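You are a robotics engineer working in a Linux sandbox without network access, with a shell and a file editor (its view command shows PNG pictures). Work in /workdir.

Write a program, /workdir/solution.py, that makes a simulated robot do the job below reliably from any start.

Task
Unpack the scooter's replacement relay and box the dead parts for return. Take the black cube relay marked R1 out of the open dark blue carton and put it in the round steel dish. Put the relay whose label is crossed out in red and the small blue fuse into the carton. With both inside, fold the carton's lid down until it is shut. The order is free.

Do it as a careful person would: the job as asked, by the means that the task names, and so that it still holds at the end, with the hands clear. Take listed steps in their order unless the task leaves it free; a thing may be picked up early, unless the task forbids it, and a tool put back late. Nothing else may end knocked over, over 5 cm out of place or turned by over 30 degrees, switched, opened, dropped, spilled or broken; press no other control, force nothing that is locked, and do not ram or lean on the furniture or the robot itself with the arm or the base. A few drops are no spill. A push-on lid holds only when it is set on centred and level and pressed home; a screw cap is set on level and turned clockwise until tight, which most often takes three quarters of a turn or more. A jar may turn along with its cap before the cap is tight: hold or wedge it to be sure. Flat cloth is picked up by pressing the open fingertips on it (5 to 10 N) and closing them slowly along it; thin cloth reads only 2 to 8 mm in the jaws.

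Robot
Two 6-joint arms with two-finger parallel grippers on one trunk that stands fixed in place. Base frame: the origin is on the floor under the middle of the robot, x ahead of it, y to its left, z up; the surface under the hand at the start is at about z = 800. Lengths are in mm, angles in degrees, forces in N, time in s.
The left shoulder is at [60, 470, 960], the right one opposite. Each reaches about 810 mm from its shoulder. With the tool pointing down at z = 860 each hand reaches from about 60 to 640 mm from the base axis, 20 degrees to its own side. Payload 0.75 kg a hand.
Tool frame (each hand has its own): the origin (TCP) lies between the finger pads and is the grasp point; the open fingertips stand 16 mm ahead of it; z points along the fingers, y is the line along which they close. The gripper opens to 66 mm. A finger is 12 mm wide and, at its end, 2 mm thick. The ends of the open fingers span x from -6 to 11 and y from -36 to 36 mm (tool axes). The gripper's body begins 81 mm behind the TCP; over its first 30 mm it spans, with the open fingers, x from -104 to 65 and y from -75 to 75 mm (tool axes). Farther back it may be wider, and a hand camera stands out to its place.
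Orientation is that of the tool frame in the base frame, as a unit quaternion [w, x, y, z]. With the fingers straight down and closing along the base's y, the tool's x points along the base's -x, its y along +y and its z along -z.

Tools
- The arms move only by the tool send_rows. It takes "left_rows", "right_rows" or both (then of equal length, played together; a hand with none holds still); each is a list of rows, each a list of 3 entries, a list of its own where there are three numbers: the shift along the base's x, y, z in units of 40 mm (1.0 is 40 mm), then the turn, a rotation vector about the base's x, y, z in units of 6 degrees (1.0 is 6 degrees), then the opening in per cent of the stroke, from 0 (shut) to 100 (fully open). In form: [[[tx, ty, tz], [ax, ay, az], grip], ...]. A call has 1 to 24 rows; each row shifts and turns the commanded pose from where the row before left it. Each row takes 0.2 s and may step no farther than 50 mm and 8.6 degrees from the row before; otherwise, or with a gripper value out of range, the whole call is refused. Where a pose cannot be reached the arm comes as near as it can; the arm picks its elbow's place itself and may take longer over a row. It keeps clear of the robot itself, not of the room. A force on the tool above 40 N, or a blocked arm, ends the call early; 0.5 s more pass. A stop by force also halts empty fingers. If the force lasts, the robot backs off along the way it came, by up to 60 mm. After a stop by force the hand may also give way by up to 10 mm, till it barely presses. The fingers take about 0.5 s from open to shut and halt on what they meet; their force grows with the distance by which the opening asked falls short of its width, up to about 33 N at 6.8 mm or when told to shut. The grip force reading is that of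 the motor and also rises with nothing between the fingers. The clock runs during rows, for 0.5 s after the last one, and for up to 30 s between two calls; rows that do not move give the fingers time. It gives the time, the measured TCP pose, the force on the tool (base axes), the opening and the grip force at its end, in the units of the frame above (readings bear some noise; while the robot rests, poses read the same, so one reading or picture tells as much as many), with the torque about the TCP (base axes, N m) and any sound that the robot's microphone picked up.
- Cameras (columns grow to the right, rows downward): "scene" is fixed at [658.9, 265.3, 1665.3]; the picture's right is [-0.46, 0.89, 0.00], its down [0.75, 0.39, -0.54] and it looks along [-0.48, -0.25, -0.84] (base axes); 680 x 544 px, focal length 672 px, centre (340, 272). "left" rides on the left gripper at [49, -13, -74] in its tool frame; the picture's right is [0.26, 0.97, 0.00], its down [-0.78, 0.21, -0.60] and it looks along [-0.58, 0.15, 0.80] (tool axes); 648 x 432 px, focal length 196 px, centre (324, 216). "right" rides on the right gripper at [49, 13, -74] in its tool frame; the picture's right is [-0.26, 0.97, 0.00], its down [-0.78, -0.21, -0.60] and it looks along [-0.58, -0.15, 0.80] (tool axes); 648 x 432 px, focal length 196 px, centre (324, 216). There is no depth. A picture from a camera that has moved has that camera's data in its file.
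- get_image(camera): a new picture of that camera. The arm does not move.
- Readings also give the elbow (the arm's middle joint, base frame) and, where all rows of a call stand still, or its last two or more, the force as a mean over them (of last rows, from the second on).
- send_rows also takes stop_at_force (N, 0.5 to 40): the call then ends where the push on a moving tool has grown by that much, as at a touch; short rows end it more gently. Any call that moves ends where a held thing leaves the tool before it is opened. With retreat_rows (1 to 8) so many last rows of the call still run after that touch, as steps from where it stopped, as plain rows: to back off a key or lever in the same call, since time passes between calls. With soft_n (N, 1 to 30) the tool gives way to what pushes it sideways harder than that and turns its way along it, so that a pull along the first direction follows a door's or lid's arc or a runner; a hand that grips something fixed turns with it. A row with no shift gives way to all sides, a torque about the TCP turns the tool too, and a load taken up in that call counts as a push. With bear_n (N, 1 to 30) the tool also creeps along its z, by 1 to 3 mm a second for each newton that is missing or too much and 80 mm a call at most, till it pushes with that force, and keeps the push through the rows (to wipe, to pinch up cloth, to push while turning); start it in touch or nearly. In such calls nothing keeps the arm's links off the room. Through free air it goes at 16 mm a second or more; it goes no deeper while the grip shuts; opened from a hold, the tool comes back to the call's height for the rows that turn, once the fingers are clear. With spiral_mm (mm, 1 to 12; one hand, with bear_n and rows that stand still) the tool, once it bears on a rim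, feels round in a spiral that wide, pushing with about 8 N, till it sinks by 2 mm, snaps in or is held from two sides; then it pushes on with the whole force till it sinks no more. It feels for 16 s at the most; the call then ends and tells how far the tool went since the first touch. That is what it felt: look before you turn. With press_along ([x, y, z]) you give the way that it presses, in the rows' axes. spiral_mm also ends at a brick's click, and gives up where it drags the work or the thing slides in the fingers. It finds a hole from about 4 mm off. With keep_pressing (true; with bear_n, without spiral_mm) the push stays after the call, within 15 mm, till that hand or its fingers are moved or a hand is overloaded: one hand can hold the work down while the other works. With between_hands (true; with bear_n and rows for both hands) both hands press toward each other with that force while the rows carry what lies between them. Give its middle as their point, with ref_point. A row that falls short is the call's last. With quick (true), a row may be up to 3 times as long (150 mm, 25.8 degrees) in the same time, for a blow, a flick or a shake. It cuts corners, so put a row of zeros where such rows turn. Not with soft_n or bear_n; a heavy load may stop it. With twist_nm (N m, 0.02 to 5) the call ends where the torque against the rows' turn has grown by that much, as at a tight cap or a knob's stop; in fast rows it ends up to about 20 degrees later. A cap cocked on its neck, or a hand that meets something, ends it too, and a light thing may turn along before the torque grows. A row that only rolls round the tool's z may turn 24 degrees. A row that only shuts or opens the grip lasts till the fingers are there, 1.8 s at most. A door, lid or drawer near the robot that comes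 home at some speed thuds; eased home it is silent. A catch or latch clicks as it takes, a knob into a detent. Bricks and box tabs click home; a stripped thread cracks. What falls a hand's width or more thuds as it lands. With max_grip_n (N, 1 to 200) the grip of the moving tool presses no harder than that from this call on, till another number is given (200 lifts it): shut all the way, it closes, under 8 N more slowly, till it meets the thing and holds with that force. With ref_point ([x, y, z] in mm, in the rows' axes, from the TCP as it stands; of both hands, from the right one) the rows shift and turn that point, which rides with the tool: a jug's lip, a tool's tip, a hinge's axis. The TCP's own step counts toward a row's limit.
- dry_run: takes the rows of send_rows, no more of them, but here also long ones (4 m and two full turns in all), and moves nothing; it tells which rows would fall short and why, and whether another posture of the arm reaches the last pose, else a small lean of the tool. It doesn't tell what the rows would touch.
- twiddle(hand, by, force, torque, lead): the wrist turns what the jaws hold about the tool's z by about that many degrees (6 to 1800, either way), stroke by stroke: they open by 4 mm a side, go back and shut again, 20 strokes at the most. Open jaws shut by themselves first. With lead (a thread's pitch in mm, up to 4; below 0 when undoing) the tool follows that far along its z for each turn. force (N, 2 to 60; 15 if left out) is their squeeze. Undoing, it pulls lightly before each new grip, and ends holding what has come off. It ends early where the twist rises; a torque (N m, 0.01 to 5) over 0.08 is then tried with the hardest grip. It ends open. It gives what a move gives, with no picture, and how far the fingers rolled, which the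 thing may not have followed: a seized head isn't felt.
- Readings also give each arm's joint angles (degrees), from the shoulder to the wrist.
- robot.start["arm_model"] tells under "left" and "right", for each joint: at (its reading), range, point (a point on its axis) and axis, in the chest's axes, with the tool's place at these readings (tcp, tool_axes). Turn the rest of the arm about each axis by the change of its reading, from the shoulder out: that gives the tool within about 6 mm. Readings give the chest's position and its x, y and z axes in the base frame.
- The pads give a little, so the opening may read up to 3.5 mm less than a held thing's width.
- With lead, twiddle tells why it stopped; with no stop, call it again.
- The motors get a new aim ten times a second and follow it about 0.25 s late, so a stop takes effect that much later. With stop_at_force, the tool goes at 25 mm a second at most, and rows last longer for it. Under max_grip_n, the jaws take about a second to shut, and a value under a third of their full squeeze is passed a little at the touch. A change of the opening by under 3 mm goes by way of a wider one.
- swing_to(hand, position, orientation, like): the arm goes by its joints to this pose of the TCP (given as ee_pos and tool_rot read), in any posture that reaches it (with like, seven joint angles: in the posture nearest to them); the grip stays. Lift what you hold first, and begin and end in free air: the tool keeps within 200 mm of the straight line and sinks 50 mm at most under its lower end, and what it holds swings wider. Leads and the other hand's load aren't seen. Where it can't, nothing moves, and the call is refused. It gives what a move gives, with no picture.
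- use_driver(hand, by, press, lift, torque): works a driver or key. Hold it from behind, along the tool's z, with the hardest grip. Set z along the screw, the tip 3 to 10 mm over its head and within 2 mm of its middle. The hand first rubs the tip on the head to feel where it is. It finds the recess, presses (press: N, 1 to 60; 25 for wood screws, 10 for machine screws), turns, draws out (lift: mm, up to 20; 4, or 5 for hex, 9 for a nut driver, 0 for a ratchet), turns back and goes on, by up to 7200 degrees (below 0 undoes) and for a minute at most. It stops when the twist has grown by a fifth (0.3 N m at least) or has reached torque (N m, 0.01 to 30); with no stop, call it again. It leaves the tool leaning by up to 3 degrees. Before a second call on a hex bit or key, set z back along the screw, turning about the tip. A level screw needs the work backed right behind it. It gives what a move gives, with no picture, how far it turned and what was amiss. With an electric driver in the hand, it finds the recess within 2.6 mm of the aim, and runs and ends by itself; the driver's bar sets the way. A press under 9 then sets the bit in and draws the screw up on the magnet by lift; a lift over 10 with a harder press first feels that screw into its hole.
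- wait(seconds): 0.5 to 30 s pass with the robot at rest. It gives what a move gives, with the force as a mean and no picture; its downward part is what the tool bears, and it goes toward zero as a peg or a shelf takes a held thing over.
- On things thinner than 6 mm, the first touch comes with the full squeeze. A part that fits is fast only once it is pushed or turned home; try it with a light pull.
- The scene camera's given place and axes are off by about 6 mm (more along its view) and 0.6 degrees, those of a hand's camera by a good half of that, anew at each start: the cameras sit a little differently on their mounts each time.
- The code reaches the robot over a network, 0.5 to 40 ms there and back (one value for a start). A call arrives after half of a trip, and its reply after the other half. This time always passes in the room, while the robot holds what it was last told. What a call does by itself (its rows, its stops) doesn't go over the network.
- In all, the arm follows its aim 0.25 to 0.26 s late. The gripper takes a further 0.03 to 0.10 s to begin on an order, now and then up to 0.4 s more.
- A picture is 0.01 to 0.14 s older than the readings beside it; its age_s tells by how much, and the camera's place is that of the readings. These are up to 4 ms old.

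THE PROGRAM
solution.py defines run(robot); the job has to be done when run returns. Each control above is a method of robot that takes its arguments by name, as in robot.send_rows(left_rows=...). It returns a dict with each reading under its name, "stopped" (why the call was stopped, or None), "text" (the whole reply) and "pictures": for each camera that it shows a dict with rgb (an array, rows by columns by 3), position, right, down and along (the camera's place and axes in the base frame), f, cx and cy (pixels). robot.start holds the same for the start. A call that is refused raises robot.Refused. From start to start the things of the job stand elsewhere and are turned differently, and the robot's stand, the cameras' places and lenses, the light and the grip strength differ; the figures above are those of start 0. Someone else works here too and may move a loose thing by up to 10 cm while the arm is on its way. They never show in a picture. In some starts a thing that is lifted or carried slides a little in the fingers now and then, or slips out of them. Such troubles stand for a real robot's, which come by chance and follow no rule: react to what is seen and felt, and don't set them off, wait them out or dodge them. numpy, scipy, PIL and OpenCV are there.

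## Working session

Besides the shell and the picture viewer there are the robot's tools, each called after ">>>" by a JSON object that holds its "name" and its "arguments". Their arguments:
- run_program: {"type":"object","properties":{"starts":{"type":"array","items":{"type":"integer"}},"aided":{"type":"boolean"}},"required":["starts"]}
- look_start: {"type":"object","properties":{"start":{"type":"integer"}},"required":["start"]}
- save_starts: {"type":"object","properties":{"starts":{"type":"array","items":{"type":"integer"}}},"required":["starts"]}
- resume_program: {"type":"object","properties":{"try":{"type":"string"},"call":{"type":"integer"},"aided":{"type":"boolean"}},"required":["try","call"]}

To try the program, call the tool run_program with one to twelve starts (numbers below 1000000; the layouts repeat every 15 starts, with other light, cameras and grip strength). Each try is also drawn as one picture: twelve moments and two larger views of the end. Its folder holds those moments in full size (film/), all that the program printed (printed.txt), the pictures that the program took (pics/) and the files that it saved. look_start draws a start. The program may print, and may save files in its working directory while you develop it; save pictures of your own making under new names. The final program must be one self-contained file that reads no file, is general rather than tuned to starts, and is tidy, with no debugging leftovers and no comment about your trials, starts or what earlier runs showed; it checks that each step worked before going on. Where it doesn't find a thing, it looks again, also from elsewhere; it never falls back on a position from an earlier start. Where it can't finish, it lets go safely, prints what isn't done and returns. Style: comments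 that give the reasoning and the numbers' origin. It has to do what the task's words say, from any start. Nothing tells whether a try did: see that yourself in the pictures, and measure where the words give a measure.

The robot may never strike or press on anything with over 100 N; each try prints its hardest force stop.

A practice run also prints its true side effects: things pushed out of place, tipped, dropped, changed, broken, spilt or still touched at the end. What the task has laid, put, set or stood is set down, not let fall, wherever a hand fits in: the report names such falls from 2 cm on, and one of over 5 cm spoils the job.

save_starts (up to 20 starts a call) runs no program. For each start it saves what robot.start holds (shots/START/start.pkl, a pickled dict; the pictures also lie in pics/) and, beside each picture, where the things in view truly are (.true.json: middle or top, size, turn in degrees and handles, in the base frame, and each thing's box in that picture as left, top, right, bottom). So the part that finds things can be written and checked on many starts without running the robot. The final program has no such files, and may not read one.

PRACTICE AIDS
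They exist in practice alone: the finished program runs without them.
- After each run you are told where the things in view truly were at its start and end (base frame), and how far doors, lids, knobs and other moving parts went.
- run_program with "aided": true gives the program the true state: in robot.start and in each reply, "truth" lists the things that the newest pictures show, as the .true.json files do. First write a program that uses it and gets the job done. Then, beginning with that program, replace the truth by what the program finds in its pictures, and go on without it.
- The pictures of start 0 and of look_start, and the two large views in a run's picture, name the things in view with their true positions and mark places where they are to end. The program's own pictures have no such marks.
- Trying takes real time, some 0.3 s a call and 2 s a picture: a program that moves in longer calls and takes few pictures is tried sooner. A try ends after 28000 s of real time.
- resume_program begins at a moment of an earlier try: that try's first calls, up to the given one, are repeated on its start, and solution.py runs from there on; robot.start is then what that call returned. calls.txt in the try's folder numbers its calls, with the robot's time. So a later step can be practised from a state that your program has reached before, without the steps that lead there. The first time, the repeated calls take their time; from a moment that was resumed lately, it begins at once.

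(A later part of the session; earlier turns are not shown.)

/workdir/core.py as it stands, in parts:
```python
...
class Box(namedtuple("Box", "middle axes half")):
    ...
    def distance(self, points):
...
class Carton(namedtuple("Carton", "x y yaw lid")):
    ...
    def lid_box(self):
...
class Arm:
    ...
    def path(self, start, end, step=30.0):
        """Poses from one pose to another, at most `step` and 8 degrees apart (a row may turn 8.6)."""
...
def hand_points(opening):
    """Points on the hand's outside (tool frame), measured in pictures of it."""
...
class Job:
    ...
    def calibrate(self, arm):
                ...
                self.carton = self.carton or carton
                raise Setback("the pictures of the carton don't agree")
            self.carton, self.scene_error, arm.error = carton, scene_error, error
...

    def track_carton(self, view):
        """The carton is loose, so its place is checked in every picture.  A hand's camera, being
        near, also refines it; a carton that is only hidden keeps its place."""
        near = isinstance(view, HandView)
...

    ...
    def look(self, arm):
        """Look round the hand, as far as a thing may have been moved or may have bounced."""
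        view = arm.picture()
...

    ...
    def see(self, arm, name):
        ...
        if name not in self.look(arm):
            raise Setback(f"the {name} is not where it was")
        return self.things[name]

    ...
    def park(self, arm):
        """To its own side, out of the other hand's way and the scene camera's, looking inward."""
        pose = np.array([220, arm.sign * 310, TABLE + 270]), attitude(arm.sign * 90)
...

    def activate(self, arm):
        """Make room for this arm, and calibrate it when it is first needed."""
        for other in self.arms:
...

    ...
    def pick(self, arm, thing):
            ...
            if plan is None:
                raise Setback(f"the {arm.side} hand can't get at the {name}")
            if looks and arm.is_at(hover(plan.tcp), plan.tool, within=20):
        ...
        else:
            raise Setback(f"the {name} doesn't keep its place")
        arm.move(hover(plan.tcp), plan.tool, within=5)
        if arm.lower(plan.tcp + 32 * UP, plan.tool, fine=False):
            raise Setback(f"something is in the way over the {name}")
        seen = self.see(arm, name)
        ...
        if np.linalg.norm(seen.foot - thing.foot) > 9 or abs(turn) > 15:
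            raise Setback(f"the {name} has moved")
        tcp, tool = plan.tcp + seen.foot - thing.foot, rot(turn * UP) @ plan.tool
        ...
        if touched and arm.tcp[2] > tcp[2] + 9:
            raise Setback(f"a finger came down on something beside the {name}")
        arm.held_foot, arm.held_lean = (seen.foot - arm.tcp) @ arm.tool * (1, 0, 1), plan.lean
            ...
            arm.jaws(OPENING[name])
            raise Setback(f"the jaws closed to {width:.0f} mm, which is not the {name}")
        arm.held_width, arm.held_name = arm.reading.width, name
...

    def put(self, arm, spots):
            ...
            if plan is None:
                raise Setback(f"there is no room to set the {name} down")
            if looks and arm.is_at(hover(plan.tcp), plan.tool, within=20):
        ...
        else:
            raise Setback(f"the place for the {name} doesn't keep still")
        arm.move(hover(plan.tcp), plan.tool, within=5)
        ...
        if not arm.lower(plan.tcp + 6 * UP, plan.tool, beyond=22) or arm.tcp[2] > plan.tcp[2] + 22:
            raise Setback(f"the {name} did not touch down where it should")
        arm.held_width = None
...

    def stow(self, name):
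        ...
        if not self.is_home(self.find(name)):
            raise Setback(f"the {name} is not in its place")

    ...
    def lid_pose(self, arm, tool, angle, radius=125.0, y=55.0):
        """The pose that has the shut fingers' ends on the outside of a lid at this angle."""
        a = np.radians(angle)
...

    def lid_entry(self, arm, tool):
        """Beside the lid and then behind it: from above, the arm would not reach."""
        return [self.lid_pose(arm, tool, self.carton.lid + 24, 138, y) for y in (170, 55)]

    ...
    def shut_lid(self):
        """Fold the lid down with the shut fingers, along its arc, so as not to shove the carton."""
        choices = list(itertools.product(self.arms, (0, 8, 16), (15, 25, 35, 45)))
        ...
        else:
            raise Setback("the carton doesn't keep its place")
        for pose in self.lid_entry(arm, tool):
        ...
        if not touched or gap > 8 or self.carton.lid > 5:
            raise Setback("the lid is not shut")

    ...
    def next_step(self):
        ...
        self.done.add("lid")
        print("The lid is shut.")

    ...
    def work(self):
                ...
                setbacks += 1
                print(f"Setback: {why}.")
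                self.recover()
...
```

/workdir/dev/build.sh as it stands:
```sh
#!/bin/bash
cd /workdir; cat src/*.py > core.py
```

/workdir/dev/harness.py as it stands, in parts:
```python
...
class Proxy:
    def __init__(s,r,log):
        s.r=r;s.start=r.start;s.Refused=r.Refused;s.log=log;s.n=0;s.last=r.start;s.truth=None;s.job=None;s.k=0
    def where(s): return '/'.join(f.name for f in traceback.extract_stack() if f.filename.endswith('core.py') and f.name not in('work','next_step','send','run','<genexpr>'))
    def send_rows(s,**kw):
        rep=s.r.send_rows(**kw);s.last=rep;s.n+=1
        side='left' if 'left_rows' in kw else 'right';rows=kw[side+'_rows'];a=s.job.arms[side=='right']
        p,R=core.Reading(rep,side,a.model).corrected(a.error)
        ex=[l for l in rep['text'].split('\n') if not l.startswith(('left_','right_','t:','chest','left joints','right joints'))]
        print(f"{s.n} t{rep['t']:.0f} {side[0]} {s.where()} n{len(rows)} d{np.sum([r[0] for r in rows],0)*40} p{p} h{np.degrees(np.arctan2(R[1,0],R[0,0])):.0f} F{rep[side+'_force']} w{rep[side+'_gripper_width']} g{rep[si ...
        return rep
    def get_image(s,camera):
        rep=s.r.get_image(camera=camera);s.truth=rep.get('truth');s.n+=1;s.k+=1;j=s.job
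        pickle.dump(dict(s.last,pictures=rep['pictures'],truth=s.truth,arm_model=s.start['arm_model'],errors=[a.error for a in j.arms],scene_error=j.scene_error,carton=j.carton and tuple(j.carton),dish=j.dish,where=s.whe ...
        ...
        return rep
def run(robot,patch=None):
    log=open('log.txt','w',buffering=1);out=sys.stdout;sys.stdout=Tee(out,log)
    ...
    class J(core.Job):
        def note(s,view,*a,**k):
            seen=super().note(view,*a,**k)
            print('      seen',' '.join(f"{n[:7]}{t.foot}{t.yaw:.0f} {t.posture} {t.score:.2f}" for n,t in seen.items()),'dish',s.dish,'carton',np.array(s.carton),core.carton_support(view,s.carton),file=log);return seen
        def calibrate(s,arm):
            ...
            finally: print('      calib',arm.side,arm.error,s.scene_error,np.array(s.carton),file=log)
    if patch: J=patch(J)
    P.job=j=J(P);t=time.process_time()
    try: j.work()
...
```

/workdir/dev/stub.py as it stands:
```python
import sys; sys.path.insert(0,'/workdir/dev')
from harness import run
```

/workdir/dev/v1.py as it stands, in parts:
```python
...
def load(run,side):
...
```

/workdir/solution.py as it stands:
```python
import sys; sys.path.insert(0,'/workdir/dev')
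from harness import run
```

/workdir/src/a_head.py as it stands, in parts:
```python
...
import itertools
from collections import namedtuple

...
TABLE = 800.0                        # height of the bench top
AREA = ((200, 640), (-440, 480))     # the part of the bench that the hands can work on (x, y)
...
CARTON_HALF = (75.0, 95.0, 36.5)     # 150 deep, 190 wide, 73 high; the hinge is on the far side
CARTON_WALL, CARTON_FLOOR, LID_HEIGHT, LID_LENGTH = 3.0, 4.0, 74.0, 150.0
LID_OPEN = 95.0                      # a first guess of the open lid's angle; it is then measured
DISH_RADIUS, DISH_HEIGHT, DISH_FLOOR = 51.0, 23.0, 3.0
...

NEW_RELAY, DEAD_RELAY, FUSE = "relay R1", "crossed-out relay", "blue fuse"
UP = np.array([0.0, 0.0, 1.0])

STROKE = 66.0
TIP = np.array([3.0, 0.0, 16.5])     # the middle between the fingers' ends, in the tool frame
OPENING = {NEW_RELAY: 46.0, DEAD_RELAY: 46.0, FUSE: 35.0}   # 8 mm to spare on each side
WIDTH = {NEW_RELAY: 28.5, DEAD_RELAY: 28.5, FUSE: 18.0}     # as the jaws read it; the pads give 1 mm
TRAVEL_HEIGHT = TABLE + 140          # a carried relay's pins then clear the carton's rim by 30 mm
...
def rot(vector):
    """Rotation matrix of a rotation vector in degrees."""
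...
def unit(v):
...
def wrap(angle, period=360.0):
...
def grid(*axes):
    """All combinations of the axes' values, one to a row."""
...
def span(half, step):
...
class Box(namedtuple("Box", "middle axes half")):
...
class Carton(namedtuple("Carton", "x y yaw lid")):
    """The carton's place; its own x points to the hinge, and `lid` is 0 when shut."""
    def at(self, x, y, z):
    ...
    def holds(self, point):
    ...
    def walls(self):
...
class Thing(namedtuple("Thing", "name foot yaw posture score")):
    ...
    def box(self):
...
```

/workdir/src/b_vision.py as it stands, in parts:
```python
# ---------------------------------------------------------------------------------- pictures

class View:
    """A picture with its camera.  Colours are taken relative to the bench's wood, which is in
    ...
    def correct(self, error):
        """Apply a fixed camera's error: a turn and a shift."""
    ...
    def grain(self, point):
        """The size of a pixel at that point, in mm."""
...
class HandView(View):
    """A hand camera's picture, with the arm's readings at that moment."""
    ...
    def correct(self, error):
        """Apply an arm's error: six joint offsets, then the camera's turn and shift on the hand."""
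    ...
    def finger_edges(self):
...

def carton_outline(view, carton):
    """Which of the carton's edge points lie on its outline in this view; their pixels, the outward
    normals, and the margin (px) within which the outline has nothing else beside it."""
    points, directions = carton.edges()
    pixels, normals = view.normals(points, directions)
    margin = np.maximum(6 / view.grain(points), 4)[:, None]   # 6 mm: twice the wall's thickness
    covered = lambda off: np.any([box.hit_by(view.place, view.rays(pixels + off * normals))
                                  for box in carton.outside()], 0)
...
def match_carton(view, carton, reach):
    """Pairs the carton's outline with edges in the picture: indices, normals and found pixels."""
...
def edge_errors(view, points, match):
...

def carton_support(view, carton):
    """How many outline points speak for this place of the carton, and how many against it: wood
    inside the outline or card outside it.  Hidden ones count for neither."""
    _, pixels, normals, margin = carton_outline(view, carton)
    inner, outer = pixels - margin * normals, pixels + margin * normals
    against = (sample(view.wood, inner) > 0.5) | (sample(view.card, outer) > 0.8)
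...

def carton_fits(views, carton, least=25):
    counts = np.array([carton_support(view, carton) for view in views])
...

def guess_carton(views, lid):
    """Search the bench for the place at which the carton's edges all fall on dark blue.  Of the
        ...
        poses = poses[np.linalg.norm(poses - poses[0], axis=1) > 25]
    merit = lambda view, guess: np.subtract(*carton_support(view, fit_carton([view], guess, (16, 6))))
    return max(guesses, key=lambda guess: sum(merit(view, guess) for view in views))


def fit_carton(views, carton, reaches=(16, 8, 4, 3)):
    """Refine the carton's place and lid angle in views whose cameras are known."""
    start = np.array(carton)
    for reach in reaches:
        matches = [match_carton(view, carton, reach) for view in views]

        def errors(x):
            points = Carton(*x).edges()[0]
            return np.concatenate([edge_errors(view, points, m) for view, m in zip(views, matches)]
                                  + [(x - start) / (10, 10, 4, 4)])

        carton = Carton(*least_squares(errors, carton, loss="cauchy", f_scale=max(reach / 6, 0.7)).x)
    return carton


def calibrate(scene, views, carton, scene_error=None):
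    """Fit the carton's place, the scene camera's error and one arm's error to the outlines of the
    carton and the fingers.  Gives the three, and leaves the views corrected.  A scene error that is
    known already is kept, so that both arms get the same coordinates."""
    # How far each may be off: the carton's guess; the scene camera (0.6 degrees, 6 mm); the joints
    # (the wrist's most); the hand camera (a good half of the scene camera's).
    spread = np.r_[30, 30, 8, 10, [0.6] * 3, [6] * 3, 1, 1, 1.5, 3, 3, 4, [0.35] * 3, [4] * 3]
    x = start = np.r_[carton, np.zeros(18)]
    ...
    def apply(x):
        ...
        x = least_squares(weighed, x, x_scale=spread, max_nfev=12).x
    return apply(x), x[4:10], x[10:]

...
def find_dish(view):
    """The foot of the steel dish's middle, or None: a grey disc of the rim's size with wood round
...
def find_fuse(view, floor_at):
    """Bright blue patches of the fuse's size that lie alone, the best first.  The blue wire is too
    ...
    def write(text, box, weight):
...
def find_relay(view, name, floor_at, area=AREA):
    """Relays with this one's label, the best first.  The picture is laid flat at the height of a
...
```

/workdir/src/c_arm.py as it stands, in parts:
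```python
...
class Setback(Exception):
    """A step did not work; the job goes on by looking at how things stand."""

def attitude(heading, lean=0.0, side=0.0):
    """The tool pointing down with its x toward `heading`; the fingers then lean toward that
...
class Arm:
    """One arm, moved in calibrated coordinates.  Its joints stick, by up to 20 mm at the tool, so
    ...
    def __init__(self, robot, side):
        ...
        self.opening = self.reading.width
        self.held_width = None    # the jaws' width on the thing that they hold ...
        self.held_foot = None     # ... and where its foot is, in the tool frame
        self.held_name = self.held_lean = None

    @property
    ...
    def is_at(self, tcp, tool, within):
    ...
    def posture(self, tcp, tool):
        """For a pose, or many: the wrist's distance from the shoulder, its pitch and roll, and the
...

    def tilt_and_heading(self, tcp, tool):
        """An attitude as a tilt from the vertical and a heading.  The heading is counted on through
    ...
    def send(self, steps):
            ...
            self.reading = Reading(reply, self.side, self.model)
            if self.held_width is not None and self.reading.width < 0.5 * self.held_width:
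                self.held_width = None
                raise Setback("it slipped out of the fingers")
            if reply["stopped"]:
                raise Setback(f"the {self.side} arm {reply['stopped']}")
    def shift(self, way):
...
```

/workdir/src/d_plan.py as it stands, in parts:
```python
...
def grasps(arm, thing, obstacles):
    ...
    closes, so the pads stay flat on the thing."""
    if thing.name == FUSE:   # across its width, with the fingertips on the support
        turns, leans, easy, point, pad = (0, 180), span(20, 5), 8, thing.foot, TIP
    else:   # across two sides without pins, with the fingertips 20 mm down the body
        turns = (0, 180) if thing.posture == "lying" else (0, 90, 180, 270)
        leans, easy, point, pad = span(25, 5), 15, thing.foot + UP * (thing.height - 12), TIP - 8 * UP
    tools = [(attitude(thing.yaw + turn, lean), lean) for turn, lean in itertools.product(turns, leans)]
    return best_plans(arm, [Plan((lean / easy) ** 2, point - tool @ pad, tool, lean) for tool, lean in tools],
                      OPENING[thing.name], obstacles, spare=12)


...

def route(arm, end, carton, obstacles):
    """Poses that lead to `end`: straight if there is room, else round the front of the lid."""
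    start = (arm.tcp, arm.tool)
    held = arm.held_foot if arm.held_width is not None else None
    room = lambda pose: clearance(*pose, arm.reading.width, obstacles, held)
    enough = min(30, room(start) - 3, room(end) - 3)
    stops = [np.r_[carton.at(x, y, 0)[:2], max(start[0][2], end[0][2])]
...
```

View /workdir/dev/m1.png

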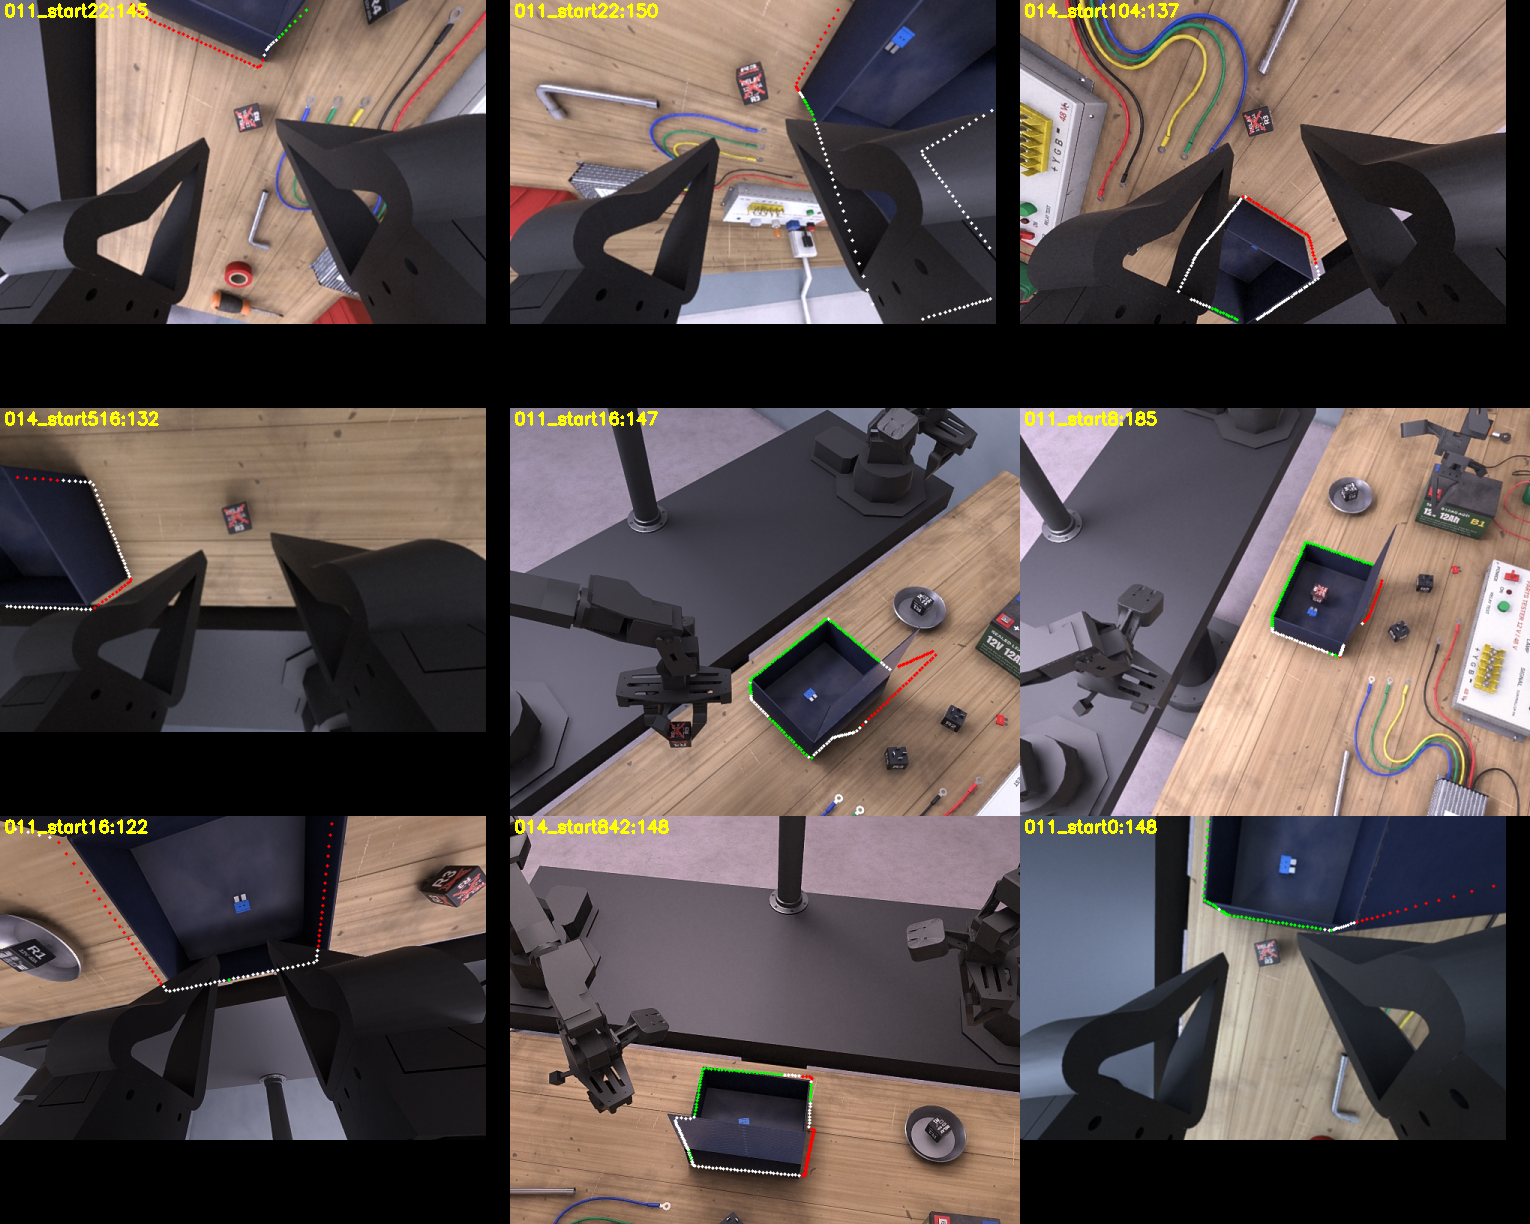

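```bash
cd /workdir && cp -r src dev/src_v1 && python3 - <<'EOF'
p='src/b_vision.py';s=open(p).read()
s=s.replace('''def carton_outline(view, carton):
    """Which of the carton's edge points lie on its outline in this view; their pixels, the outward
    normals, and the margin (px) within which the outline has nothing else beside it."""''','''def carton_outline(view, carton, slack=2 * CARTON_WALL):
    """Which of the carton's edge points lie on its outline in this view; their pixels, the outward
    normals, and the margin (`slack` in px) within which the outline has nothing else beside it."""''')
s=s.replace('''    margin = np.maximum(6 / view.grain(points), 4)[:, None]   # 6 mm: twice the wall's thickness
''','''    margin = np.maximum(slack / view.grain(points), 4)[:, None]   # 4 px are beyond the blur
''')
s=s.replace('''def carton_support(view, carton):''','''def carton_support(view, carton, slack=2 * CARTON_WALL):''')
s=s.replace('''    _, pixels, normals, margin = carton_outline(view, carton)
    inner''','''    _, pixels, normals, margin = carton_outline(view, carton, slack)
    inner''')
a=s.index('def carton_fits');b=s.index('def guess_carton')
s=s[:a]+'''def carton_merit(views, carton):
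    return sum(np.subtract(*carton_support(view, carton)) for view in views)


def carton_fits(views, carton, least=0, slack=2 * CARTON_WALL):
    """Do at least so many points speak for it, and in no view more than a few strays against it?"""
    counts = np.array([carton_support(view, carton, slack) for view in views])
    return counts[:, 0].sum() >= least and bool(np.all(counts[:, 1] <= 6 + 0.15 * counts[:, 0]))


def soften(errors, reach):
    """Edge errors under Cauchy's loss, so that stray edges count for little."""
    scale = max(reach / 6, 0.7)
    return np.sign(errors) * scale * np.sqrt(np.log1p((errors / scale) ** 2))


'''+s[b:]
s=s.replace('''    merit = lambda view, guess: np.subtract(*carton_support(view, fit_carton([view], guess, (16, 6))))
    return max(guesses, key=lambda guess: sum(merit(view, guess) for view in views))
''','''    # The cameras may not be calibrated yet, so each view fits the guess by itself.
    return max(guesses, key=lambda guess: sum(carton_merit([view], fit_carton([view], guess, (16, 6)))
                                              for view in views))
''')
a=s.index('def fit_carton');b=s.index('def calibrate')
s=s[:a]+'''def fit_carton(views, carton, reaches=(16, 8, 4, 3)):
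    """Refine the carton's place in views whose cameras are known."""
    start = np.array(carton[:3])
    for reach in reaches:
        matches = [match_carton(view, carton, reach) for view in views]

        def errors(x):
            points = Carton(*x, carton.lid).edges()[0]
            edges = np.concatenate([edge_errors(view, points, m) for view, m in zip(views, matches)])
            return np.r_[soften(edges, reach), (x - start) / (10, 10, 4)]

        carton = Carton(*least_squares(errors, carton[:3]).x, carton.lid)
    return carton


def fit_lid(views, carton):
    """The carton with the lid's angle that is best borne out."""
    return max((carton._replace(lid=angle) for angle in np.arange(0.0, 150, 5)),
               key=lambda guess: carton_merit(views, guess))


'''+s[b:]
a=s.index('        def errors(x):\n            points = apply(x)');b=s.index('    return apply(x), x[4:10]')
s=s[:a]+'''        def errors(x):
            points = apply(x).edges()[0]
            edges = ([edge_errors(view, points, m) for view, m in zip([scene] + views, outlines)]
                     + [edge_errors(view, view.finger_edges()[0], m) for view, m in zip(views, fingers)])
            return np.r_[soften(np.concatenate(edges), reach), 2 * (x - start) / spread]

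        x = least_squares(errors, x, x_scale=spread, max_nfev=12).x
'''+s[b:]
open(p,'w').write(s)

p='src/c_arm.py';s=open(p).read()
s=s.replace('''        self.held_width = None    # the jaws' width on the thing that they hold ...
        self.held_foot = None     # ... and where its foot is, in the tool frame
        self.held_name = self.held_lean = None
''','''        self.held = None
''')
s=s.replace('''            if self.held_width is not None and self.reading.width < 0.5 * self.held_width:
                self.held_width = None
                raise Setback("it slipped out of the fingers")
''','''            # A fuse that turns in the jaws is still 5 mm thick, less 1 mm for the pads.
            if self.held and self.reading.width < 2.5:
                name, self.held = self.held.name, None
                raise Setback(f"the {name} slipped out of the fingers")
''')
s=s.replace('''def attitude(heading''','''# What a hand holds: where its foot is in the tool frame, and the grasp that took it.
Held = namedtuple("Held", "name foot grasp")


def attitude(heading''')
s=s.replace('''    def tilt_and_heading(self''','''    def at_ease(self, tcp, turn, lean):
        """A pose near this place that is well within the arm's reach and the wrist's range: its
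        heading is `turn` outward of the arm's bearing, at which the wrist's roll has its stop."""
        way = unit((tcp - self.reading.shoulder) * (1, 1, 0))
        tool = attitude(np.degrees(np.arctan2(way[1], way[0])) + self.sign * turn, lean)
        return tcp - way * max(self.posture(tcp, tool)[0] - 560, 0), tool

    def tilt_and_heading(self''')
open(p,'w').write(s)

p='src/d_plan.py';s=open(p).read()
s=s.replace('''    held = arm.held_foot if arm.held_width is not None else None
    room = lambda pose: clearance(*pose, arm.reading.width, obstacles, held)
''','''    room = lambda pose: clearance(*pose, arm.reading.width, carton.walls(), arm.held.foot if arm.held else None)
''').replace("def route(arm, end, carton, obstacles):","def route(arm, end, carton):")
s=s.replace('''    if thing.name == FUSE:   # across its width, with the fingertips on the support
        turns, leans, easy, point, pad = (0, 180), span(20, 5), 8, thing.foot, TIP
    else:   # across two sides without pins, with the fingertips 20 mm down the body
        turns = (0, 180) if thing.posture == "lying" else (0, 90, 180, 270)
        leans, easy, point, pad = span(25, 5), 15, thing.foot + UP * (thing.height - 12), TIP - 8 * UP
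    tools = [(attitude(thing.yaw + turn, lean), lean) for turn, lean in itertools.product(turns, leans)]
    return best_plans(arm, [Plan((lean / easy) ** 2, point - tool @ pad, tool, lean) for tool, lean in tools],
                      OPENING[thing.name], obstacles, spare=12)
''','''    if thing.name == FUSE:   # with the fingertips on the support; over the blades only for lack of room
        leans, easy, point, pad, crosswise = span(20, 5), 8, thing.foot, TIP, 15
    else:   # with the fingertips 20 mm down the body; never over the pins of one that lies
        leans, easy, point, pad = span(25, 5), 15, thing.foot + UP * (thing.height - 12), TIP - 8 * UP
        crosswise = np.inf if thing.posture == "lying" else 0
    plans = []
    for turn, lean in itertools.product((0, 90, 180, 270), leans):
        tool = attitude(thing.yaw + turn, lean)
        plans.append(Plan((lean / easy) ** 2 + (crosswise if turn % 180 else 0), point - tool @ pad, tool, lean))
    return best_plans(arm, plans, OPENING[thing.name], obstacles, spare=12)
''')
open(p,'w').write(s)
p='src/a_head.py';s=open(p).read()
s=s.replace('''NEW_RELAY, DEAD_RELAY, FUSE = "relay R1", "crossed-out relay", "blue fuse"
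''','''NEW_RELAY, DEAD_RELAY, FUSE, LID = "relay R1", "crossed-out relay", "blue fuse", "lid"
# The fuse goes in before the dead relay: the fingers have to reach the carton's floor with it,
# while the relay can be set down beside it from higher up.
PARTS = (NEW_RELAY, FUSE, DEAD_RELAY)
''').replace("from collections import namedtuple","from collections import Counter, namedtuple")
open(p,'w').write(s)
EOF
cat > src/e_job.py <<'EOF'
# ---------------------------------------------------------------------------------- the job

class Job:
    """The steps of the job, and how things stand."""

    def __init__(self, robot):
        self.robot = robot
        self.arms = [Arm(robot, side) for side in ("left", "right")]
        self.start_views = {arm: [HandView(robot.start["pictures"][arm.side], arm.reading)] for arm in self.arms}
        self.scene_error = np.zeros(6)
        self.carton = self.dish = None
        self.things = {}      # the parts as last seen
        self.lifted = set()   # the parts that were lifted and have not been set down since
        self.bumps = []       # where a finger came down on something unknown
        self.shut = False

    def in_dish(self, point):
        return self.dish is not None and np.linalg.norm((point - self.dish)[:2]) < DISH_RADIUS - 12

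    def floor_at(self, point):
        return TABLE + (CARTON_FLOOR if self.carton.holds(point) else DISH_FLOOR if self.in_dish(point) else 0)

    def is_home(self, thing):
        return self.in_dish(thing.foot) if thing.name == NEW_RELAY else self.carton.holds(thing.foot)

    def is_done(self, step):
        if step == LID or (self.shut and step != NEW_RELAY):
            return self.shut
        return step in self.things and step not in self.lifted and self.is_home(self.things[step])

    # ------------------------------------------------------------------------------ looking

    def scene(self):
        view = View(self.robot.get_image(camera="scene")["pictures"]["scene"])
        view.correct(self.scene_error)
        return view

    def view_from(self, arm, x, y, z, turn, lean):
        """Bring the hand to a place given from the carton, y toward the arm's own side."""
        self.travel(arm, *arm.at_ease(self.carton.at(x, arm.sign * y, z), turn, lean))

    def calibrate(self, arm):
        """Look at the carton from afar, then from ever nearer with the wrist at different turns.
        All of the hand but its fingers stays above the open lid, which is 224 mm high."""
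        views, scene = self.start_views.pop(arm, []) + [arm.picture()], self.scene()
        known = self.scene_error if any(other.calibrated for other in self.arms) else None
        if known is None or not carton_fits([scene], self.carton, least=25):
            self.carton = guess_carton([scene] + views, self.carton.lid if self.carton else LID_OPEN)
        self.carton, self.scene_error, arm.error = calibrate(scene, views, self.carton, known)
        for place in ((-10, 200, 200, 45, 0), (-40, 70, 200, 100, 0), (-25, 25, 150, 55, 12)):
            self.view_from(arm, *place)
            views.append(arm.picture())
        self.carton, self.scene_error, arm.error = calibrate(scene, views, self.carton, known)
        if not carton_fits(views, self.carton, least=30 * len(views)):
            raise Setback("the pictures of the carton don't agree")
        arm.calibrated = True
        self.note(scene)
        self.note(views[-1])

    def track_carton(self, view):
        """The carton is loose, so its place is checked in every picture.  A hand's camera, being
        near, also refines it; a carton that is only hidden keeps its place."""
        near = isinstance(view, HandView)
        carton = fit_carton([view], self.carton)
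        if carton_fits([view], carton, least=30):
            if near or not carton_fits([view], self.carton):
                self.carton = carton
        elif not carton_fits([view], self.carton, slack=15):   # more than the calibration leaves
            views = [view, self.scene()] if near else [view]
            carton = fit_carton(views, guess_carton(views, self.carton.lid))
            if carton_merit(views, carton) > carton_merit(views, self.carton) + 20:
                self.carton = carton

    def note(self, view, area=AREA):
        """Note what the picture shows; gives the parts that it showed, and the dish's place."""
        dish = find_dish(view)
        if dish is not None:
            self.dish = dish
        seen = {}
        for name in PARTS[:1] if self.shut else PARTS:
            if not any(arm.held and arm.held.name == name for arm in self.arms):
                found = (find_fuse(view, self.floor_at) if name == FUSE
                         else find_relay(view, name, self.floor_at, area))
                if found:
                    seen[name] = self.things[name] = found[0]
        return seen, dish

    def look(self, arm):
        """Look round the hand, as far as a thing may have been moved or may have bounced."""
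        view = arm.picture()
        self.track_carton(view)
        return self.note(view, [(max(low, c - 150), min(high, c + 150)) for (low, high), c in zip(AREA, arm.tcp)])

    def overview(self):
        for arm in self.arms:
            self.park(arm)
        view = self.scene()
        self.track_carton(view)
        self.note(view)
        return view

    def search(self, what, is_found):
        """Look over the whole bench, then with each hand into the carton and round it."""
        if not is_found():
            self.overview()
        places = ((-30, 25, 160, 55), (-10, 60, 160, 130), (-30, 210, 180, 45), (110, 230, 180, 90), (40, 330, 180, 45))
        for arm, place in itertools.product(self.arms, places):
            if not is_found():
                self.activate(arm)
                self.view_from(arm, *place, 10)
                self.look(arm)
        if not is_found():
            raise Setback(f"the {what} is nowhere to be seen")

    def find(self, name):
        self.search(name, lambda: name in self.things)
        return self.things[name]

    def see(self, arm, name):
        """The part as the hand's camera shows it now."""
        self.things.pop(name, None)
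        self.look(arm)
        if name not in self.things:
            raise Setback(f"the {name} is not where it was")
        return self.things[name]

    # ------------------------------------------------------------------------------ moving

    def obstacles(self, but):
        boxes = self.carton.walls() + self.bumps + [thing.box() for thing in self.things.values() if thing.name != but]
        if self.dish is not None:   # the dish's wall as eight flat pieces
            for axes in (rot(turn * UP) for turn in range(0, 360, 45)):
                boxes.append(Box(self.dish + axes @ (DISH_RADIUS - 3, 0, DISH_HEIGHT / 2), axes,
                                 (3.0, 20.0, DISH_HEIGHT / 2)))
        return boxes

    def travel(self, arm, tcp, tool):
        arm.rise(TRAVEL_HEIGHT)
        for pose in route(arm, (tcp, tool), self.carton) if self.carton else [(tcp, tool)]:
            arm.move(*pose, within=12)

    def park(self, arm):
        """To its own side, out of the other hand's way and the scene camera's, looking inward."""
        pose = np.array([220, arm.sign * 310, TABLE + 270]), attitude(arm.sign * 90)
        if not arm.is_at(*pose, within=25):
            arm.rise(TRAVEL_HEIGHT)
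            if not arm.held:   # shut fingers would hide the middle of the hand's picture
                arm.opening = STROKE
            self.travel(arm, *pose)

    def activate(self, arm):
        """Make room for this arm, and calibrate it when it is first needed."""
        for other in self.arms:
            if other is not arm or not arm.calibrated:
                self.park(other)
        if not arm.calibrated:
            self.calibrate(arm)

    # ------------------------------------------------------------------------------ the parts

    def spots(self, name):
        """Where the part may be set down: mid-dish, or in the carton clear of the lid."""
        if name == NEW_RELAY:
            return [self.dish + UP * DISH_FLOOR]
        return [self.carton.at(x, y, CARTON_FLOOR) for x, y in grid((-30, -10, 10), span(36, 12))]

    def grasp(self, arm, thing):
        return transfer(arm, thing, self.spots(thing.name), self.obstacles(but=thing.name))

    def pick(self, arm, thing):
        """Look from above till the hand stands over the part, and once more just over it."""
        name = thing.name
        arm.rise(TRAVEL_HEIGHT)
        arm.opening = OPENING[name]
        for looks in range(5):
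            plan = self.grasp(arm, thing)
            if plan is None:
                raise Setback(f"the {arm.side} hand can't get at the {name}")
            if looks and arm.is_at(hover(plan.tcp), plan.tool, within=20):
                break
            self.travel(arm, hover(plan.tcp), plan.tool)
            thing = self.see(arm, name)
            if self.is_done(name):
                return
        else:
            raise Setback(f"the {name} doesn't keep its place")
        arm.move(hover(plan.tcp), plan.tool, within=5)
        if arm.lower(plan.tcp + 32 * UP, plan.tool, fine=False):
            raise Setback(f"something is in the way over the {name}")
        seen = self.see(arm, name)
        turn = wrap(seen.yaw - thing.yaw, 180 if name == FUSE or thing.posture == "lying" else 90)
        if np.linalg.norm(seen.foot - thing.foot) > 9 or abs(turn) > 15 or seen.posture != thing.posture:
            raise Setback(f"the {name} has moved")
        plan = plan._replace(tcp=plan.tcp + seen.foot - thing.foot, tool=rot(turn * UP) @ plan.tool)
        arm.move(np.r_[plan.tcp[:2], arm.tcp[2]], plan.tool, within=2.5)
        # The fuse is 5 mm thick, less than the doubt about the height: the tips feel for the bench.
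        if arm.lower(plan.tcp, plan.tool, beyond=12 if name == FUSE else 0) and arm.tcp[2] > plan.tcp[2] + 9:
            self.bumps += [Box(arm.tcp + arm.tool @ (TIP + (0, y, 0)), np.eye(3), (3.0, 3.0, 3.0))
                           for y in (-arm.opening / 2, arm.opening / 2)]
            raise Setback(f"a finger came down on something beside the {name}")
        # The jaws centre the part along their y.
        held = Held(name, (seen.foot - arm.tcp) @ arm.tool * (1, 0, 1), plan)
        del self.things[name]
        arm.jaws(0)
        arm.jaws(0)   # they may start up to 0.5 s late
        width = arm.reading.width
        if abs(width - WIDTH[name]) > 4.5:
            arm.jaws(OPENING[name])
            raise Setback(f"the jaws closed to {width:.0f} mm, which is not the {name}")
        arm.held, self.bumps = held, []
        self.lifted.add(name)
        arm.rise(TRAVEL_HEIGHT)

    def set_down(self, arm, plan, early):
        """Lower the held part till it touches, at most `early` above the plan, and let go."""
        name = arm.held.name
        arm.move(hover(plan.tcp), plan.tool, within=5)
        # It may have slid down in the fingers, so the small steps begin 6 mm early.
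        if not arm.lower(plan.tcp + 6 * UP, plan.tool, beyond=22) or arm.tcp[2] > plan.tcp[2] + early:
            raise Setback(f"the {name} did not touch down where it should")
        if name == FUSE:   # the fingertips touch too, and would drag the carton as they open
            arm.shift(10 * UP)   # the rest of the friction's way
        arm.held = None
        self.lifted.discard(name)
        arm.jaws(OPENING[name])
        arm.rise(TRAVEL_HEIGHT)

    def put(self, arm, tries):
        """Carry the held part over its place, look, set it down, and look again."""
        name, foot, grasp = arm.held
        self.track_carton(self.scene())
        for looks in range(5):
            plan = placing(arm, name, grasp.lean, foot, self.spots(name), self.obstacles(but=name))
            if plan is None:
                raise Setback(f"there is no room to set the {name} down")
            if looks and arm.is_at(hover(plan.tcp), plan.tool, within=20):
                break
            self.travel(arm, hover(plan.tcp), plan.tool)
            if self.look(arm)[1] is None and name == NEW_RELAY:
                self.dish = None
                raise Setback("the dish is not where it was")
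        else:
            raise Setback(f"the place for the {name} doesn't keep still")
        # An early touch may be the dish's rim; if it comes again after a new look, the part has slid.
        self.set_down(arm, plan, early=22 if tries else 12)
        self.look(arm)

    def stow(self, name, tries):
        """Bring one part to its place and see it there.  One that fell there is set down anew."""
        if name == NEW_RELAY:
            self.search("dish", lambda: self.dish is not None)
        arm = next((arm for arm in self.arms if arm.held), None)
        if arm is None:
            thing = self.find(name)
            plans = {arm: self.grasp(arm, thing) for arm in self.arms}
            if self.is_home(thing) and (name not in self.lifted or tries > 3 or not any(plans.values())):
                self.lifted.discard(name)
                return
            if not any(plans.values()):
                del self.things[name]
                raise Setback(f"neither hand can get at the {name}")
            arm = min(self.arms, key=lambda arm: plans[arm].cost if plans[arm] else np.inf)
            self.activate(arm)
            self.pick(arm, self.things[name])
        if arm.held:
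            self.activate(arm)
            self.put(arm, tries)
        if not self.is_home(self.find(name)):
            raise Setback(f"the {name} is not in its place")

    # ------------------------------------------------------------------------------ the lid

    def lid_pose(self, arm, tool, angle, radius=125.0, y=55.0):
        """The pose that has the shut fingers' ends on the outside of a lid at this angle."""
        a = np.radians(angle)
        tip = self.carton.at(CARTON_HALF[0] - radius * np.cos(a), arm.sign * y, LID_HEIGHT + 2 + radius * np.sin(a))
        return tip - tool @ TIP, tool

    def lid_entry(self, arm, tool):
        """Beside the lid and then behind it: from above, the arm would not reach."""
        return [self.lid_pose(arm, tool, self.carton.lid + 24, 138, y) for y in (170, 55)]

    def lid_tool(self, arm, lean, side, spin):
        """The fingers lean away from the arm's shoulder, and the camera is on the outer side."""
        return attitude(self.carton.yaw, lean, -arm.sign * side) @ rot(-arm.sign * spin * UP)

    def lid_cost(self, arm, lean, side, spin):
        tool = self.lid_tool(arm, lean, side, spin)
        (beside, _), (behind, _) = self.lid_entry(arm, tool)
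        room = clearance(np.linspace(beside, behind, 8), tool, 0, self.carton.walls())
        way = np.array([beside, behind] + [self.lid_pose(arm, tool, angle)[0] for angle in (60, 0)])
        return strain(arm, way, tool, 530).max() + (max(25 - room, 0) / 4) ** 2 + (lean / 10) ** 2 + (side / 25) ** 2

    def shut_lid(self, tries):
        """Fold the lid down with the shut fingers, along its arc, so as not to shove the carton."""
        if tries:
            self.check_lid()
        choices = itertools.product(self.arms, (0, 8, 16, 24), (15, 25, 35, 45), (45, 90))
        arm, *angles = min(choices, key=lambda choice: self.lid_cost(*choice))
        self.activate(arm)
        arm.opening = 0
        for _ in range(3):
            carton, tool = self.carton, self.lid_tool(arm, *angles)
            self.travel(arm, *self.lid_entry(arm, tool)[0])
            view = self.scene()
            self.track_carton(view)
            self.note(view)
            if not all(map(self.is_done, PARTS)):
                raise Setback("a part has left its place")
            if np.linalg.norm(np.subtract(self.carton, carton)) < 15:
                break
        else:
            raise Setback("the carton doesn't keep its place")
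        for pose in self.lid_entry(arm, tool):
            arm.move(*pose, step=20)
        for angle in np.arange(self.carton.lid, 10, -14):
            arm.move(*self.lid_pose(arm, tool, angle), within=None, step=8)
            self.carton = self.carton._replace(lid=angle)
        tcp = self.lid_pose(arm, tool, 0)[0]
        pressed = arm.lower(tcp, tool, beyond=12) and arm.tcp[2] < tcp[2] + 8
        self.carton = self.carton._replace(lid=0.0)
        self.check_lid()
        if not pressed or self.carton.lid > 5:
            raise Setback("the lid is not shut")
        self.shut = True

    def check_lid(self):
        """With the hands clear, measure the lid's angle from the scene and from both sides."""
        views = [self.overview()] + [arm.picture() for arm in self.arms if arm.calibrated]
        self.carton = fit_lid(views, self.carton)

    # ------------------------------------------------------------------------------ the whole

    def attempt(self, action, *arguments):
        try:
            action(*arguments)
            return True
        except (Setback, self.robot.Refused) as why:
            print(f"Setback: {why}.")
            return False

    def take_step(self, step, tries):
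        if not any(arm.calibrated for arm in self.arms):
            self.activate(self.arms[tries % 2])
        if step == LID:
            self.shut_lid(tries)
            print("The lid is shut.")
        else:
            self.stow(step, tries)
            print(f"The {step} is in its place.")

    def put_back(self, arm):
        """Let go of a part that can't be brought to its place, where it was taken from."""
        if arm.held:
            plan = arm.held.grasp
            self.activate(arm)
            self.travel(arm, hover(plan.tcp), plan.tool)
            self.set_down(arm, plan, early=np.inf)

    def work(self):
        """Take the first step that isn't done, up to 8 times; the lid only when all parts are in."""
        tries = Counter()
        while True:
            undone = [step for step in PARTS if not self.is_done(step)] or [LID] * (not self.shut)
            held = [arm.held.name for arm in self.arms if arm.held]
            step = next((step for step in held or undone if tries[step] < 8), None)
            if step is None:
                break
            self.attempt(self.take_step, step, tries[step])
            tries[step] += 1
            for arm in self.arms:
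                if tries[step] == 8:
                    any(self.attempt(self.put_back, arm) for _ in range(3))
        for arm in self.arms:
            any(self.attempt(self.park, arm) for _ in range(3))
        for step in PARTS + (LID,):
            if not self.is_done(step):
                print("Not done: the lid is not shut." if step == LID else f"Not done: the {step} is not in its place.")


def run(robot):
    Job(robot).work()
EOF
bash dev/build.sh; cat dev/t_plan.py
```

```text
import sys,time;sys.path.insert(0,'/workdir');sys.path.insert(0,'/workdir/dev')
from core import *
import pickle,types
from tr import truth
np.set_printoptions(precision=0,suppress=True,linewidth=200)
for s in range(15):
    d=pickle.load(open(f'shots/{s}/start.pkl','rb'));T=truth(s);rb=types.SimpleNamespace(start=d)
    L,R=Arm(rb,'left'),Arm(rb,'right')
    c=Carton(*T['controller carton']['centre'][:2],0,95)
    th={NEW_RELAY:Thing(NEW_RELAY,np.r_[T['relay']['centre'][:2],804],-90,'upright',1),
        FUSE:Thing(FUSE,np.r_[np.add(T['blown fuse']['centre'][:2],[-3,0]),800],0,'flat',1),
        DEAD_RELAY:Thing(DEAD_RELAY,np.r_[T['crossed-out relay']['centre'][:2],800],T['crossed-out relay']['yaw'],'upright',1)}
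    o=f'{s:2}';t=time.time()
    for n,a in ((NEW_RELAY,L),(FUSE,R),(DEAD_RELAY,R)):
        ob=c.walls()+[x.box() for k,x in th.items() if k!=n]
        spots=[np.r_[T['steel dish']['centre'][:2],803]] if n==NEW_RELAY else [c.at(x,y,4) for x,y in grid((-30,-10,10),span(36,12))]
        g=transfer(a,th[n],spots,ob);hf=g.tool.T@(th[n].foot-g.tcp);p=placing(a,n,g.lean,hf,spots,ob)
        hd=lambda q:np.degrees(np.arctan2(q.tool[1,0],q.tool[0,0]))
        o+=f" | g{g.cost:.1f} h{hd(g):.0f} l{g.lean:.0f} r{a.posture(g.tcp,g.tool)[0]:.0f} c{clearance(g.tcp,g.tool,OPENING[n],ob):.0f}"
        if p.tcp is None: o+=' NONE';continue
        o+=f" p{p.cost:.1f} h{hd(p):.0f} r{a.posture(p.tcp,p.tool)[0]:.0f} c{clearance(p.tcp,p.tool,OPENING[n],ob,hf):.0f} {c.local(p.tcp+p.tool@hf)[:2]}"
        th[n]=th[n]._replace(foot=p.tcp+p.tool@hf,yaw=hd(p))
    print(o,f'{time.time()-t:.0f}s',flush=True)
```

```bash
cd /workdir && cat > dev/t_lid.py <<'EOF'
import sys,time;sys.path.insert(0,'/workdir');sys.path.insert(0,'/workdir/dev')
from core import *
import pickle,types
np.set_printoptions(precision=0,suppress=True,linewidth=200)
d=pickle.load(open(f'shots/0/start.pkl','rb'));j=Job(types.SimpleNamespace(start=d))
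for x,y,yaw in [(340,0,0),(340,50,0),(390,0,0),(390,50,0),(450,50,0),(490,0,0),(390,150,0),(390,-100,0),(390,50,20),(390,0,-20),(300,0,0)]:
    j.carton=Carton(x,y,yaw,95);o=f'{x} {y} {yaw}'
    for arm in j.arms:
        ch=min(itertools.product([arm],(0,8,16,24),(15,25,35,45),(45,90)),key=lambda c:j.lid_cost(*c));tool=j.lid_tool(*ch)
        way=np.array([p for p,_ in j.lid_entry(arm,tool)]+[j.lid_pose(arm,tool,a)[0] for a in (60,0)])
        r,p,ro,_=arm.posture(way,tool)
        # room between the hand (but its tips) and the lid along the arc
        pts=hand_points(0);pts=pts[pts[:,2]<-12]
        room=min(j.carton._replace(lid=a).lid_box().distance(pts@tool.T+j.lid_pose(arm,tool,a)[0]).min() for a in range(0,96,5))
        o+=f" | {arm.side[0]} {ch[1:]} c{j.lid_cost(*ch):.1f} r{r} p{p.max():.0f} roll{ro} room{room:.0f}"
    print(o)
    for arm in j.arms:
        if (x,y) in((390,50),(390,150)) and yaw==0:
          for pl in ((-10, 200, 200, 45, 0), (-40, 70, 200, 100, 0), (-25, 25, 150, 55, 12),(-30, 25, 160, 55,10), (-10, 60, 160, 130,10), (-30, 210, 180, 45,10), (110, 230, 180, 90,10), (40, 330, 180, 45,10)):
            t,R=arm.at_ease(j.carton.at(pl[0],arm.sign*pl[1],pl[2]),*pl[3:]);print('     ',arm.side[0],t,np.array(arm.posture(t,R)),round(clearance(t,R,66,j.carton.walls())),end='')
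          print()
EOF
python3 dev/t_lid.py
```

```text
340 0 0 | l (8, 35, 90) c3.4 r[482. 536. 443. 368.] p59 roll[78. 62. 55. 65.] room0 | r (8, 35, 90) c3.4 r[482. 536. 443. 368.] p59 roll[-78. -62. -55. -65.] room0
340 50 0 | l (8, 25, 90) c2.3 r[484. 533. 440. 359.] p67 roll[74. 59. 50. 48.] room0 | r (8, 45, 90) c5.8 r[481. 539. 448. 381.] p54 roll[-84. -67. -65. -98.] room0
390 0 0 | l (8, 45, 90) c6.7 r[506. 551. 448. 372.] p61 roll[ 88.  72.  76. 107.] room0 | r (8, 45, 90) c6.7 r[506. 551. 448. 372.] p61 roll[ -88.  -72.  -76. -107.] room0
390 50 0 | l (8, 35, 90) c4.3 r[509. 549. 446. 362.] p66 roll[84. 68. 67. 83.] room0 | r (8, 45, 90) c11.0 r[523. 577. 479. 409.] p60 roll[-82. -64. -68. -95.] room0
      l [ 380.  250. 1000.] [457.  80. 135. -35.] 79      l [ 350.  120. 1000.] [514.  85.  80. -50.] 66      l [365.  75. 950.] [511.  73. 118. -56.] 63      l [360.  75. 960.] [516.  75. 120. -56.] 67      l [380. 110. 960.] [542.  91.  47. -51.] 29      l [360. 260. 980.] [405.  67. 128. -39.] 103      l [500. 280. 980.] [527.  85.  85. -28.] 21      l [430. 380. 980.] [418.  68. 128. -18.] 158
      r [ 380. -150. 1000.] [ 512.   85. -135.   45.] 84      r [ 336.  -42. 1000.] [562.  93. -80.  57.] 81      r [350.   1. 950.] [ 562.   81. -120.   62.] 61      r [343.  -3. 960.] [ 562.   83. -121.   62.] 70      r [348. -56. 960.] [563.  95. -47.  58.] 57      r [ 360. -160.  980.] [ 462.   71. -129.   49.] 110      r [ 491. -186.  980.] [561.  91. -86.  37.] 42      r [ 430. -280.  980.] [ 448.   70. -129.   31.] 167
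450 50 0 | l (8, 45, 90) c11.9 r[548. 580. 467. 386.] p71 roll[ 89.  74.  84. 110.] room0 | r (24, 45, 90) c36.1 r[526. 580. 482. 415.] p47 roll[ -88.  -66.  -69. -127.] room0
490 0 0 | l (24, 45, 90) c38.0 r[545. 587. 480. 407.] p52 roll[ 92.  72.  82. 131.] room0 | r (24, 45, 90) c38.0 r[545. 587. 480. 407.] p52 roll[ -92.  -72.  -82. -131.] room0
390 150 0 | l (8, 15, 90) c2.3 r[514. 548. 443. 351.] p77 roll[80. 65. 59. 56.] room2 | r (0, 15, 45) cinf r[662. 737. 657. 595.] p102 roll[-91. -85. -77. -74.] room1
      l [ 380.  350. 1000.] [418.  78. 135. -21.] 79      l [ 350.  220. 1000.] [452.  80.  80. -41.] 64      l [365. 175. 950.] [443.  66. 116. -49.] 61      l [360. 175. 960.] [448.  68. 118. -49.] 65      l [380. 210. 960.] [478.  83.  45. -43.] 24      l [360. 360. 980.] [367.  66. 127. -25.] 97      l [500. 380. 980.] [500.  82.  84. -16.] 23      l [430. 480. 980.] [409.  67. 128.  -3.] 155
      r [ 368.  -66. 1000.] [ 562.   93. -135.   53.] 107      r [ 300.  -14. 1000.] [568.  94. -80.  62.] 117      r [314.  25. 950.] [ 565.   82. -120.   67.] 61      r [308.  21. 960.] [ 566.   84. -121.   66.] 71      r [312. -28. 960.] [567.  96. -47.  63.] 100      r [360. -60. 980.] [ 530.   78. -131.   57.] 115      r [ 449. -125.  980.] [565.  92. -86.  45.] 101      r [ 430. -180.  980.] [ 496.   74. -130.   41.] 169
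390 -100 0 | l (16, 45, 90) c22.8 r[521. 585. 497. 435.] p53 roll[78. 57. 56. 81.] room0 | r (8, 25, 90) c3.2 r[512. 549. 445. 356.] p71 roll[-81. -66. -62. -66.] room0
390 50 20 | l (0, 25, 90) c1.5 r[460. 531. 462. 398.] p68 roll[58. 44. 31. 27.] room0 | r (0, 15, 45) cinf r[691. 725. 612. 526.] p107 roll[-116. -108. -102. -108.] room1
390 0 -20 | l (24, 45, 90) c35.0 r[561. 575. 453. 368.] p65 roll[102.  90. 106. 143.] room0 | r (8, 25, 90) c2.4 r[458. 540. 485. 432.] p63 roll[-46. -34. -18.  -5.] room0
300 0 0 | l (8, 25, 90) c2.3 r[472. 534. 452. 381.] p65 roll[66. 51. 38. 32.] room0 | r (8, 25, 90) c2.3 r[472. 534. 452. 381.] p65 roll[-66. -51. -38. -32.] room0
```

```bash
cd /workdir && python3 - <<'EOF'
p='dev/harness.py';s=open(p).read()
s=s.replace('''        rep=s.r.send_rows(**kw);s.last=rep;s.n+=1
        side='left' if 'left_rows' in kw else 'right';rows=kw[side+'_rows'];a=s.job.arms[side=='right']
''','''        side='left' if 'left_rows' in kw else 'right';rows=kw[side+'_rows'];a=s.job.arms[side=='right']
        if a.held and s.drops.get(a.held.name) and len(rows)>=3 and s.drops[a.held.name][0] in s.where():
            s.drops[a.held.name].pop(0);k=int(s.rng.integers(len(rows)//3,len(rows)));op=(a.reading.width+8)/.66
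            rows=[[r[0],r[1],op if i>=k else r[2]] for i,r in enumerate(rows[:k+2])][:20]+[[[0,0,0],[0,0,0],g] for g in (op,0,0,0)]
            kw={side+'_rows':rows};print('      TEST drop of',a.held.name,'at row',k,file=s.log)
        rep=s.r.send_rows(**kw);s.last=rep;s.n+=1
''')
s=s.replace("s.job=None;s.k=0","s.job=None;s.k=0;s.drops={};s.rng=np.random.default_rng(int(abs(r.start['left_ee_pos'][0])*10))")
s=s.replace("not in('work','next_step','send','run','<genexpr>')","not in('work','attempt','take_step','send','run','<genexpr>')")
s=s.replace('''            seen=super().note(view,*a,**k)''','''            seen,dish=super().note(view,*a,**k)''').replace("file=log);return seen","file=log);return seen,dish")
s=s.replace("def run(robot,patch=None):","def run(robot,patch=None,drops=None):").replace("    if patch: J=patch(J)","    if patch: J=patch(J)\n    if drops: P.drops=drops")
open(p,'w').write(s)
EOF
cp dev/stub.py solution.py
```

```text
(no output)
```

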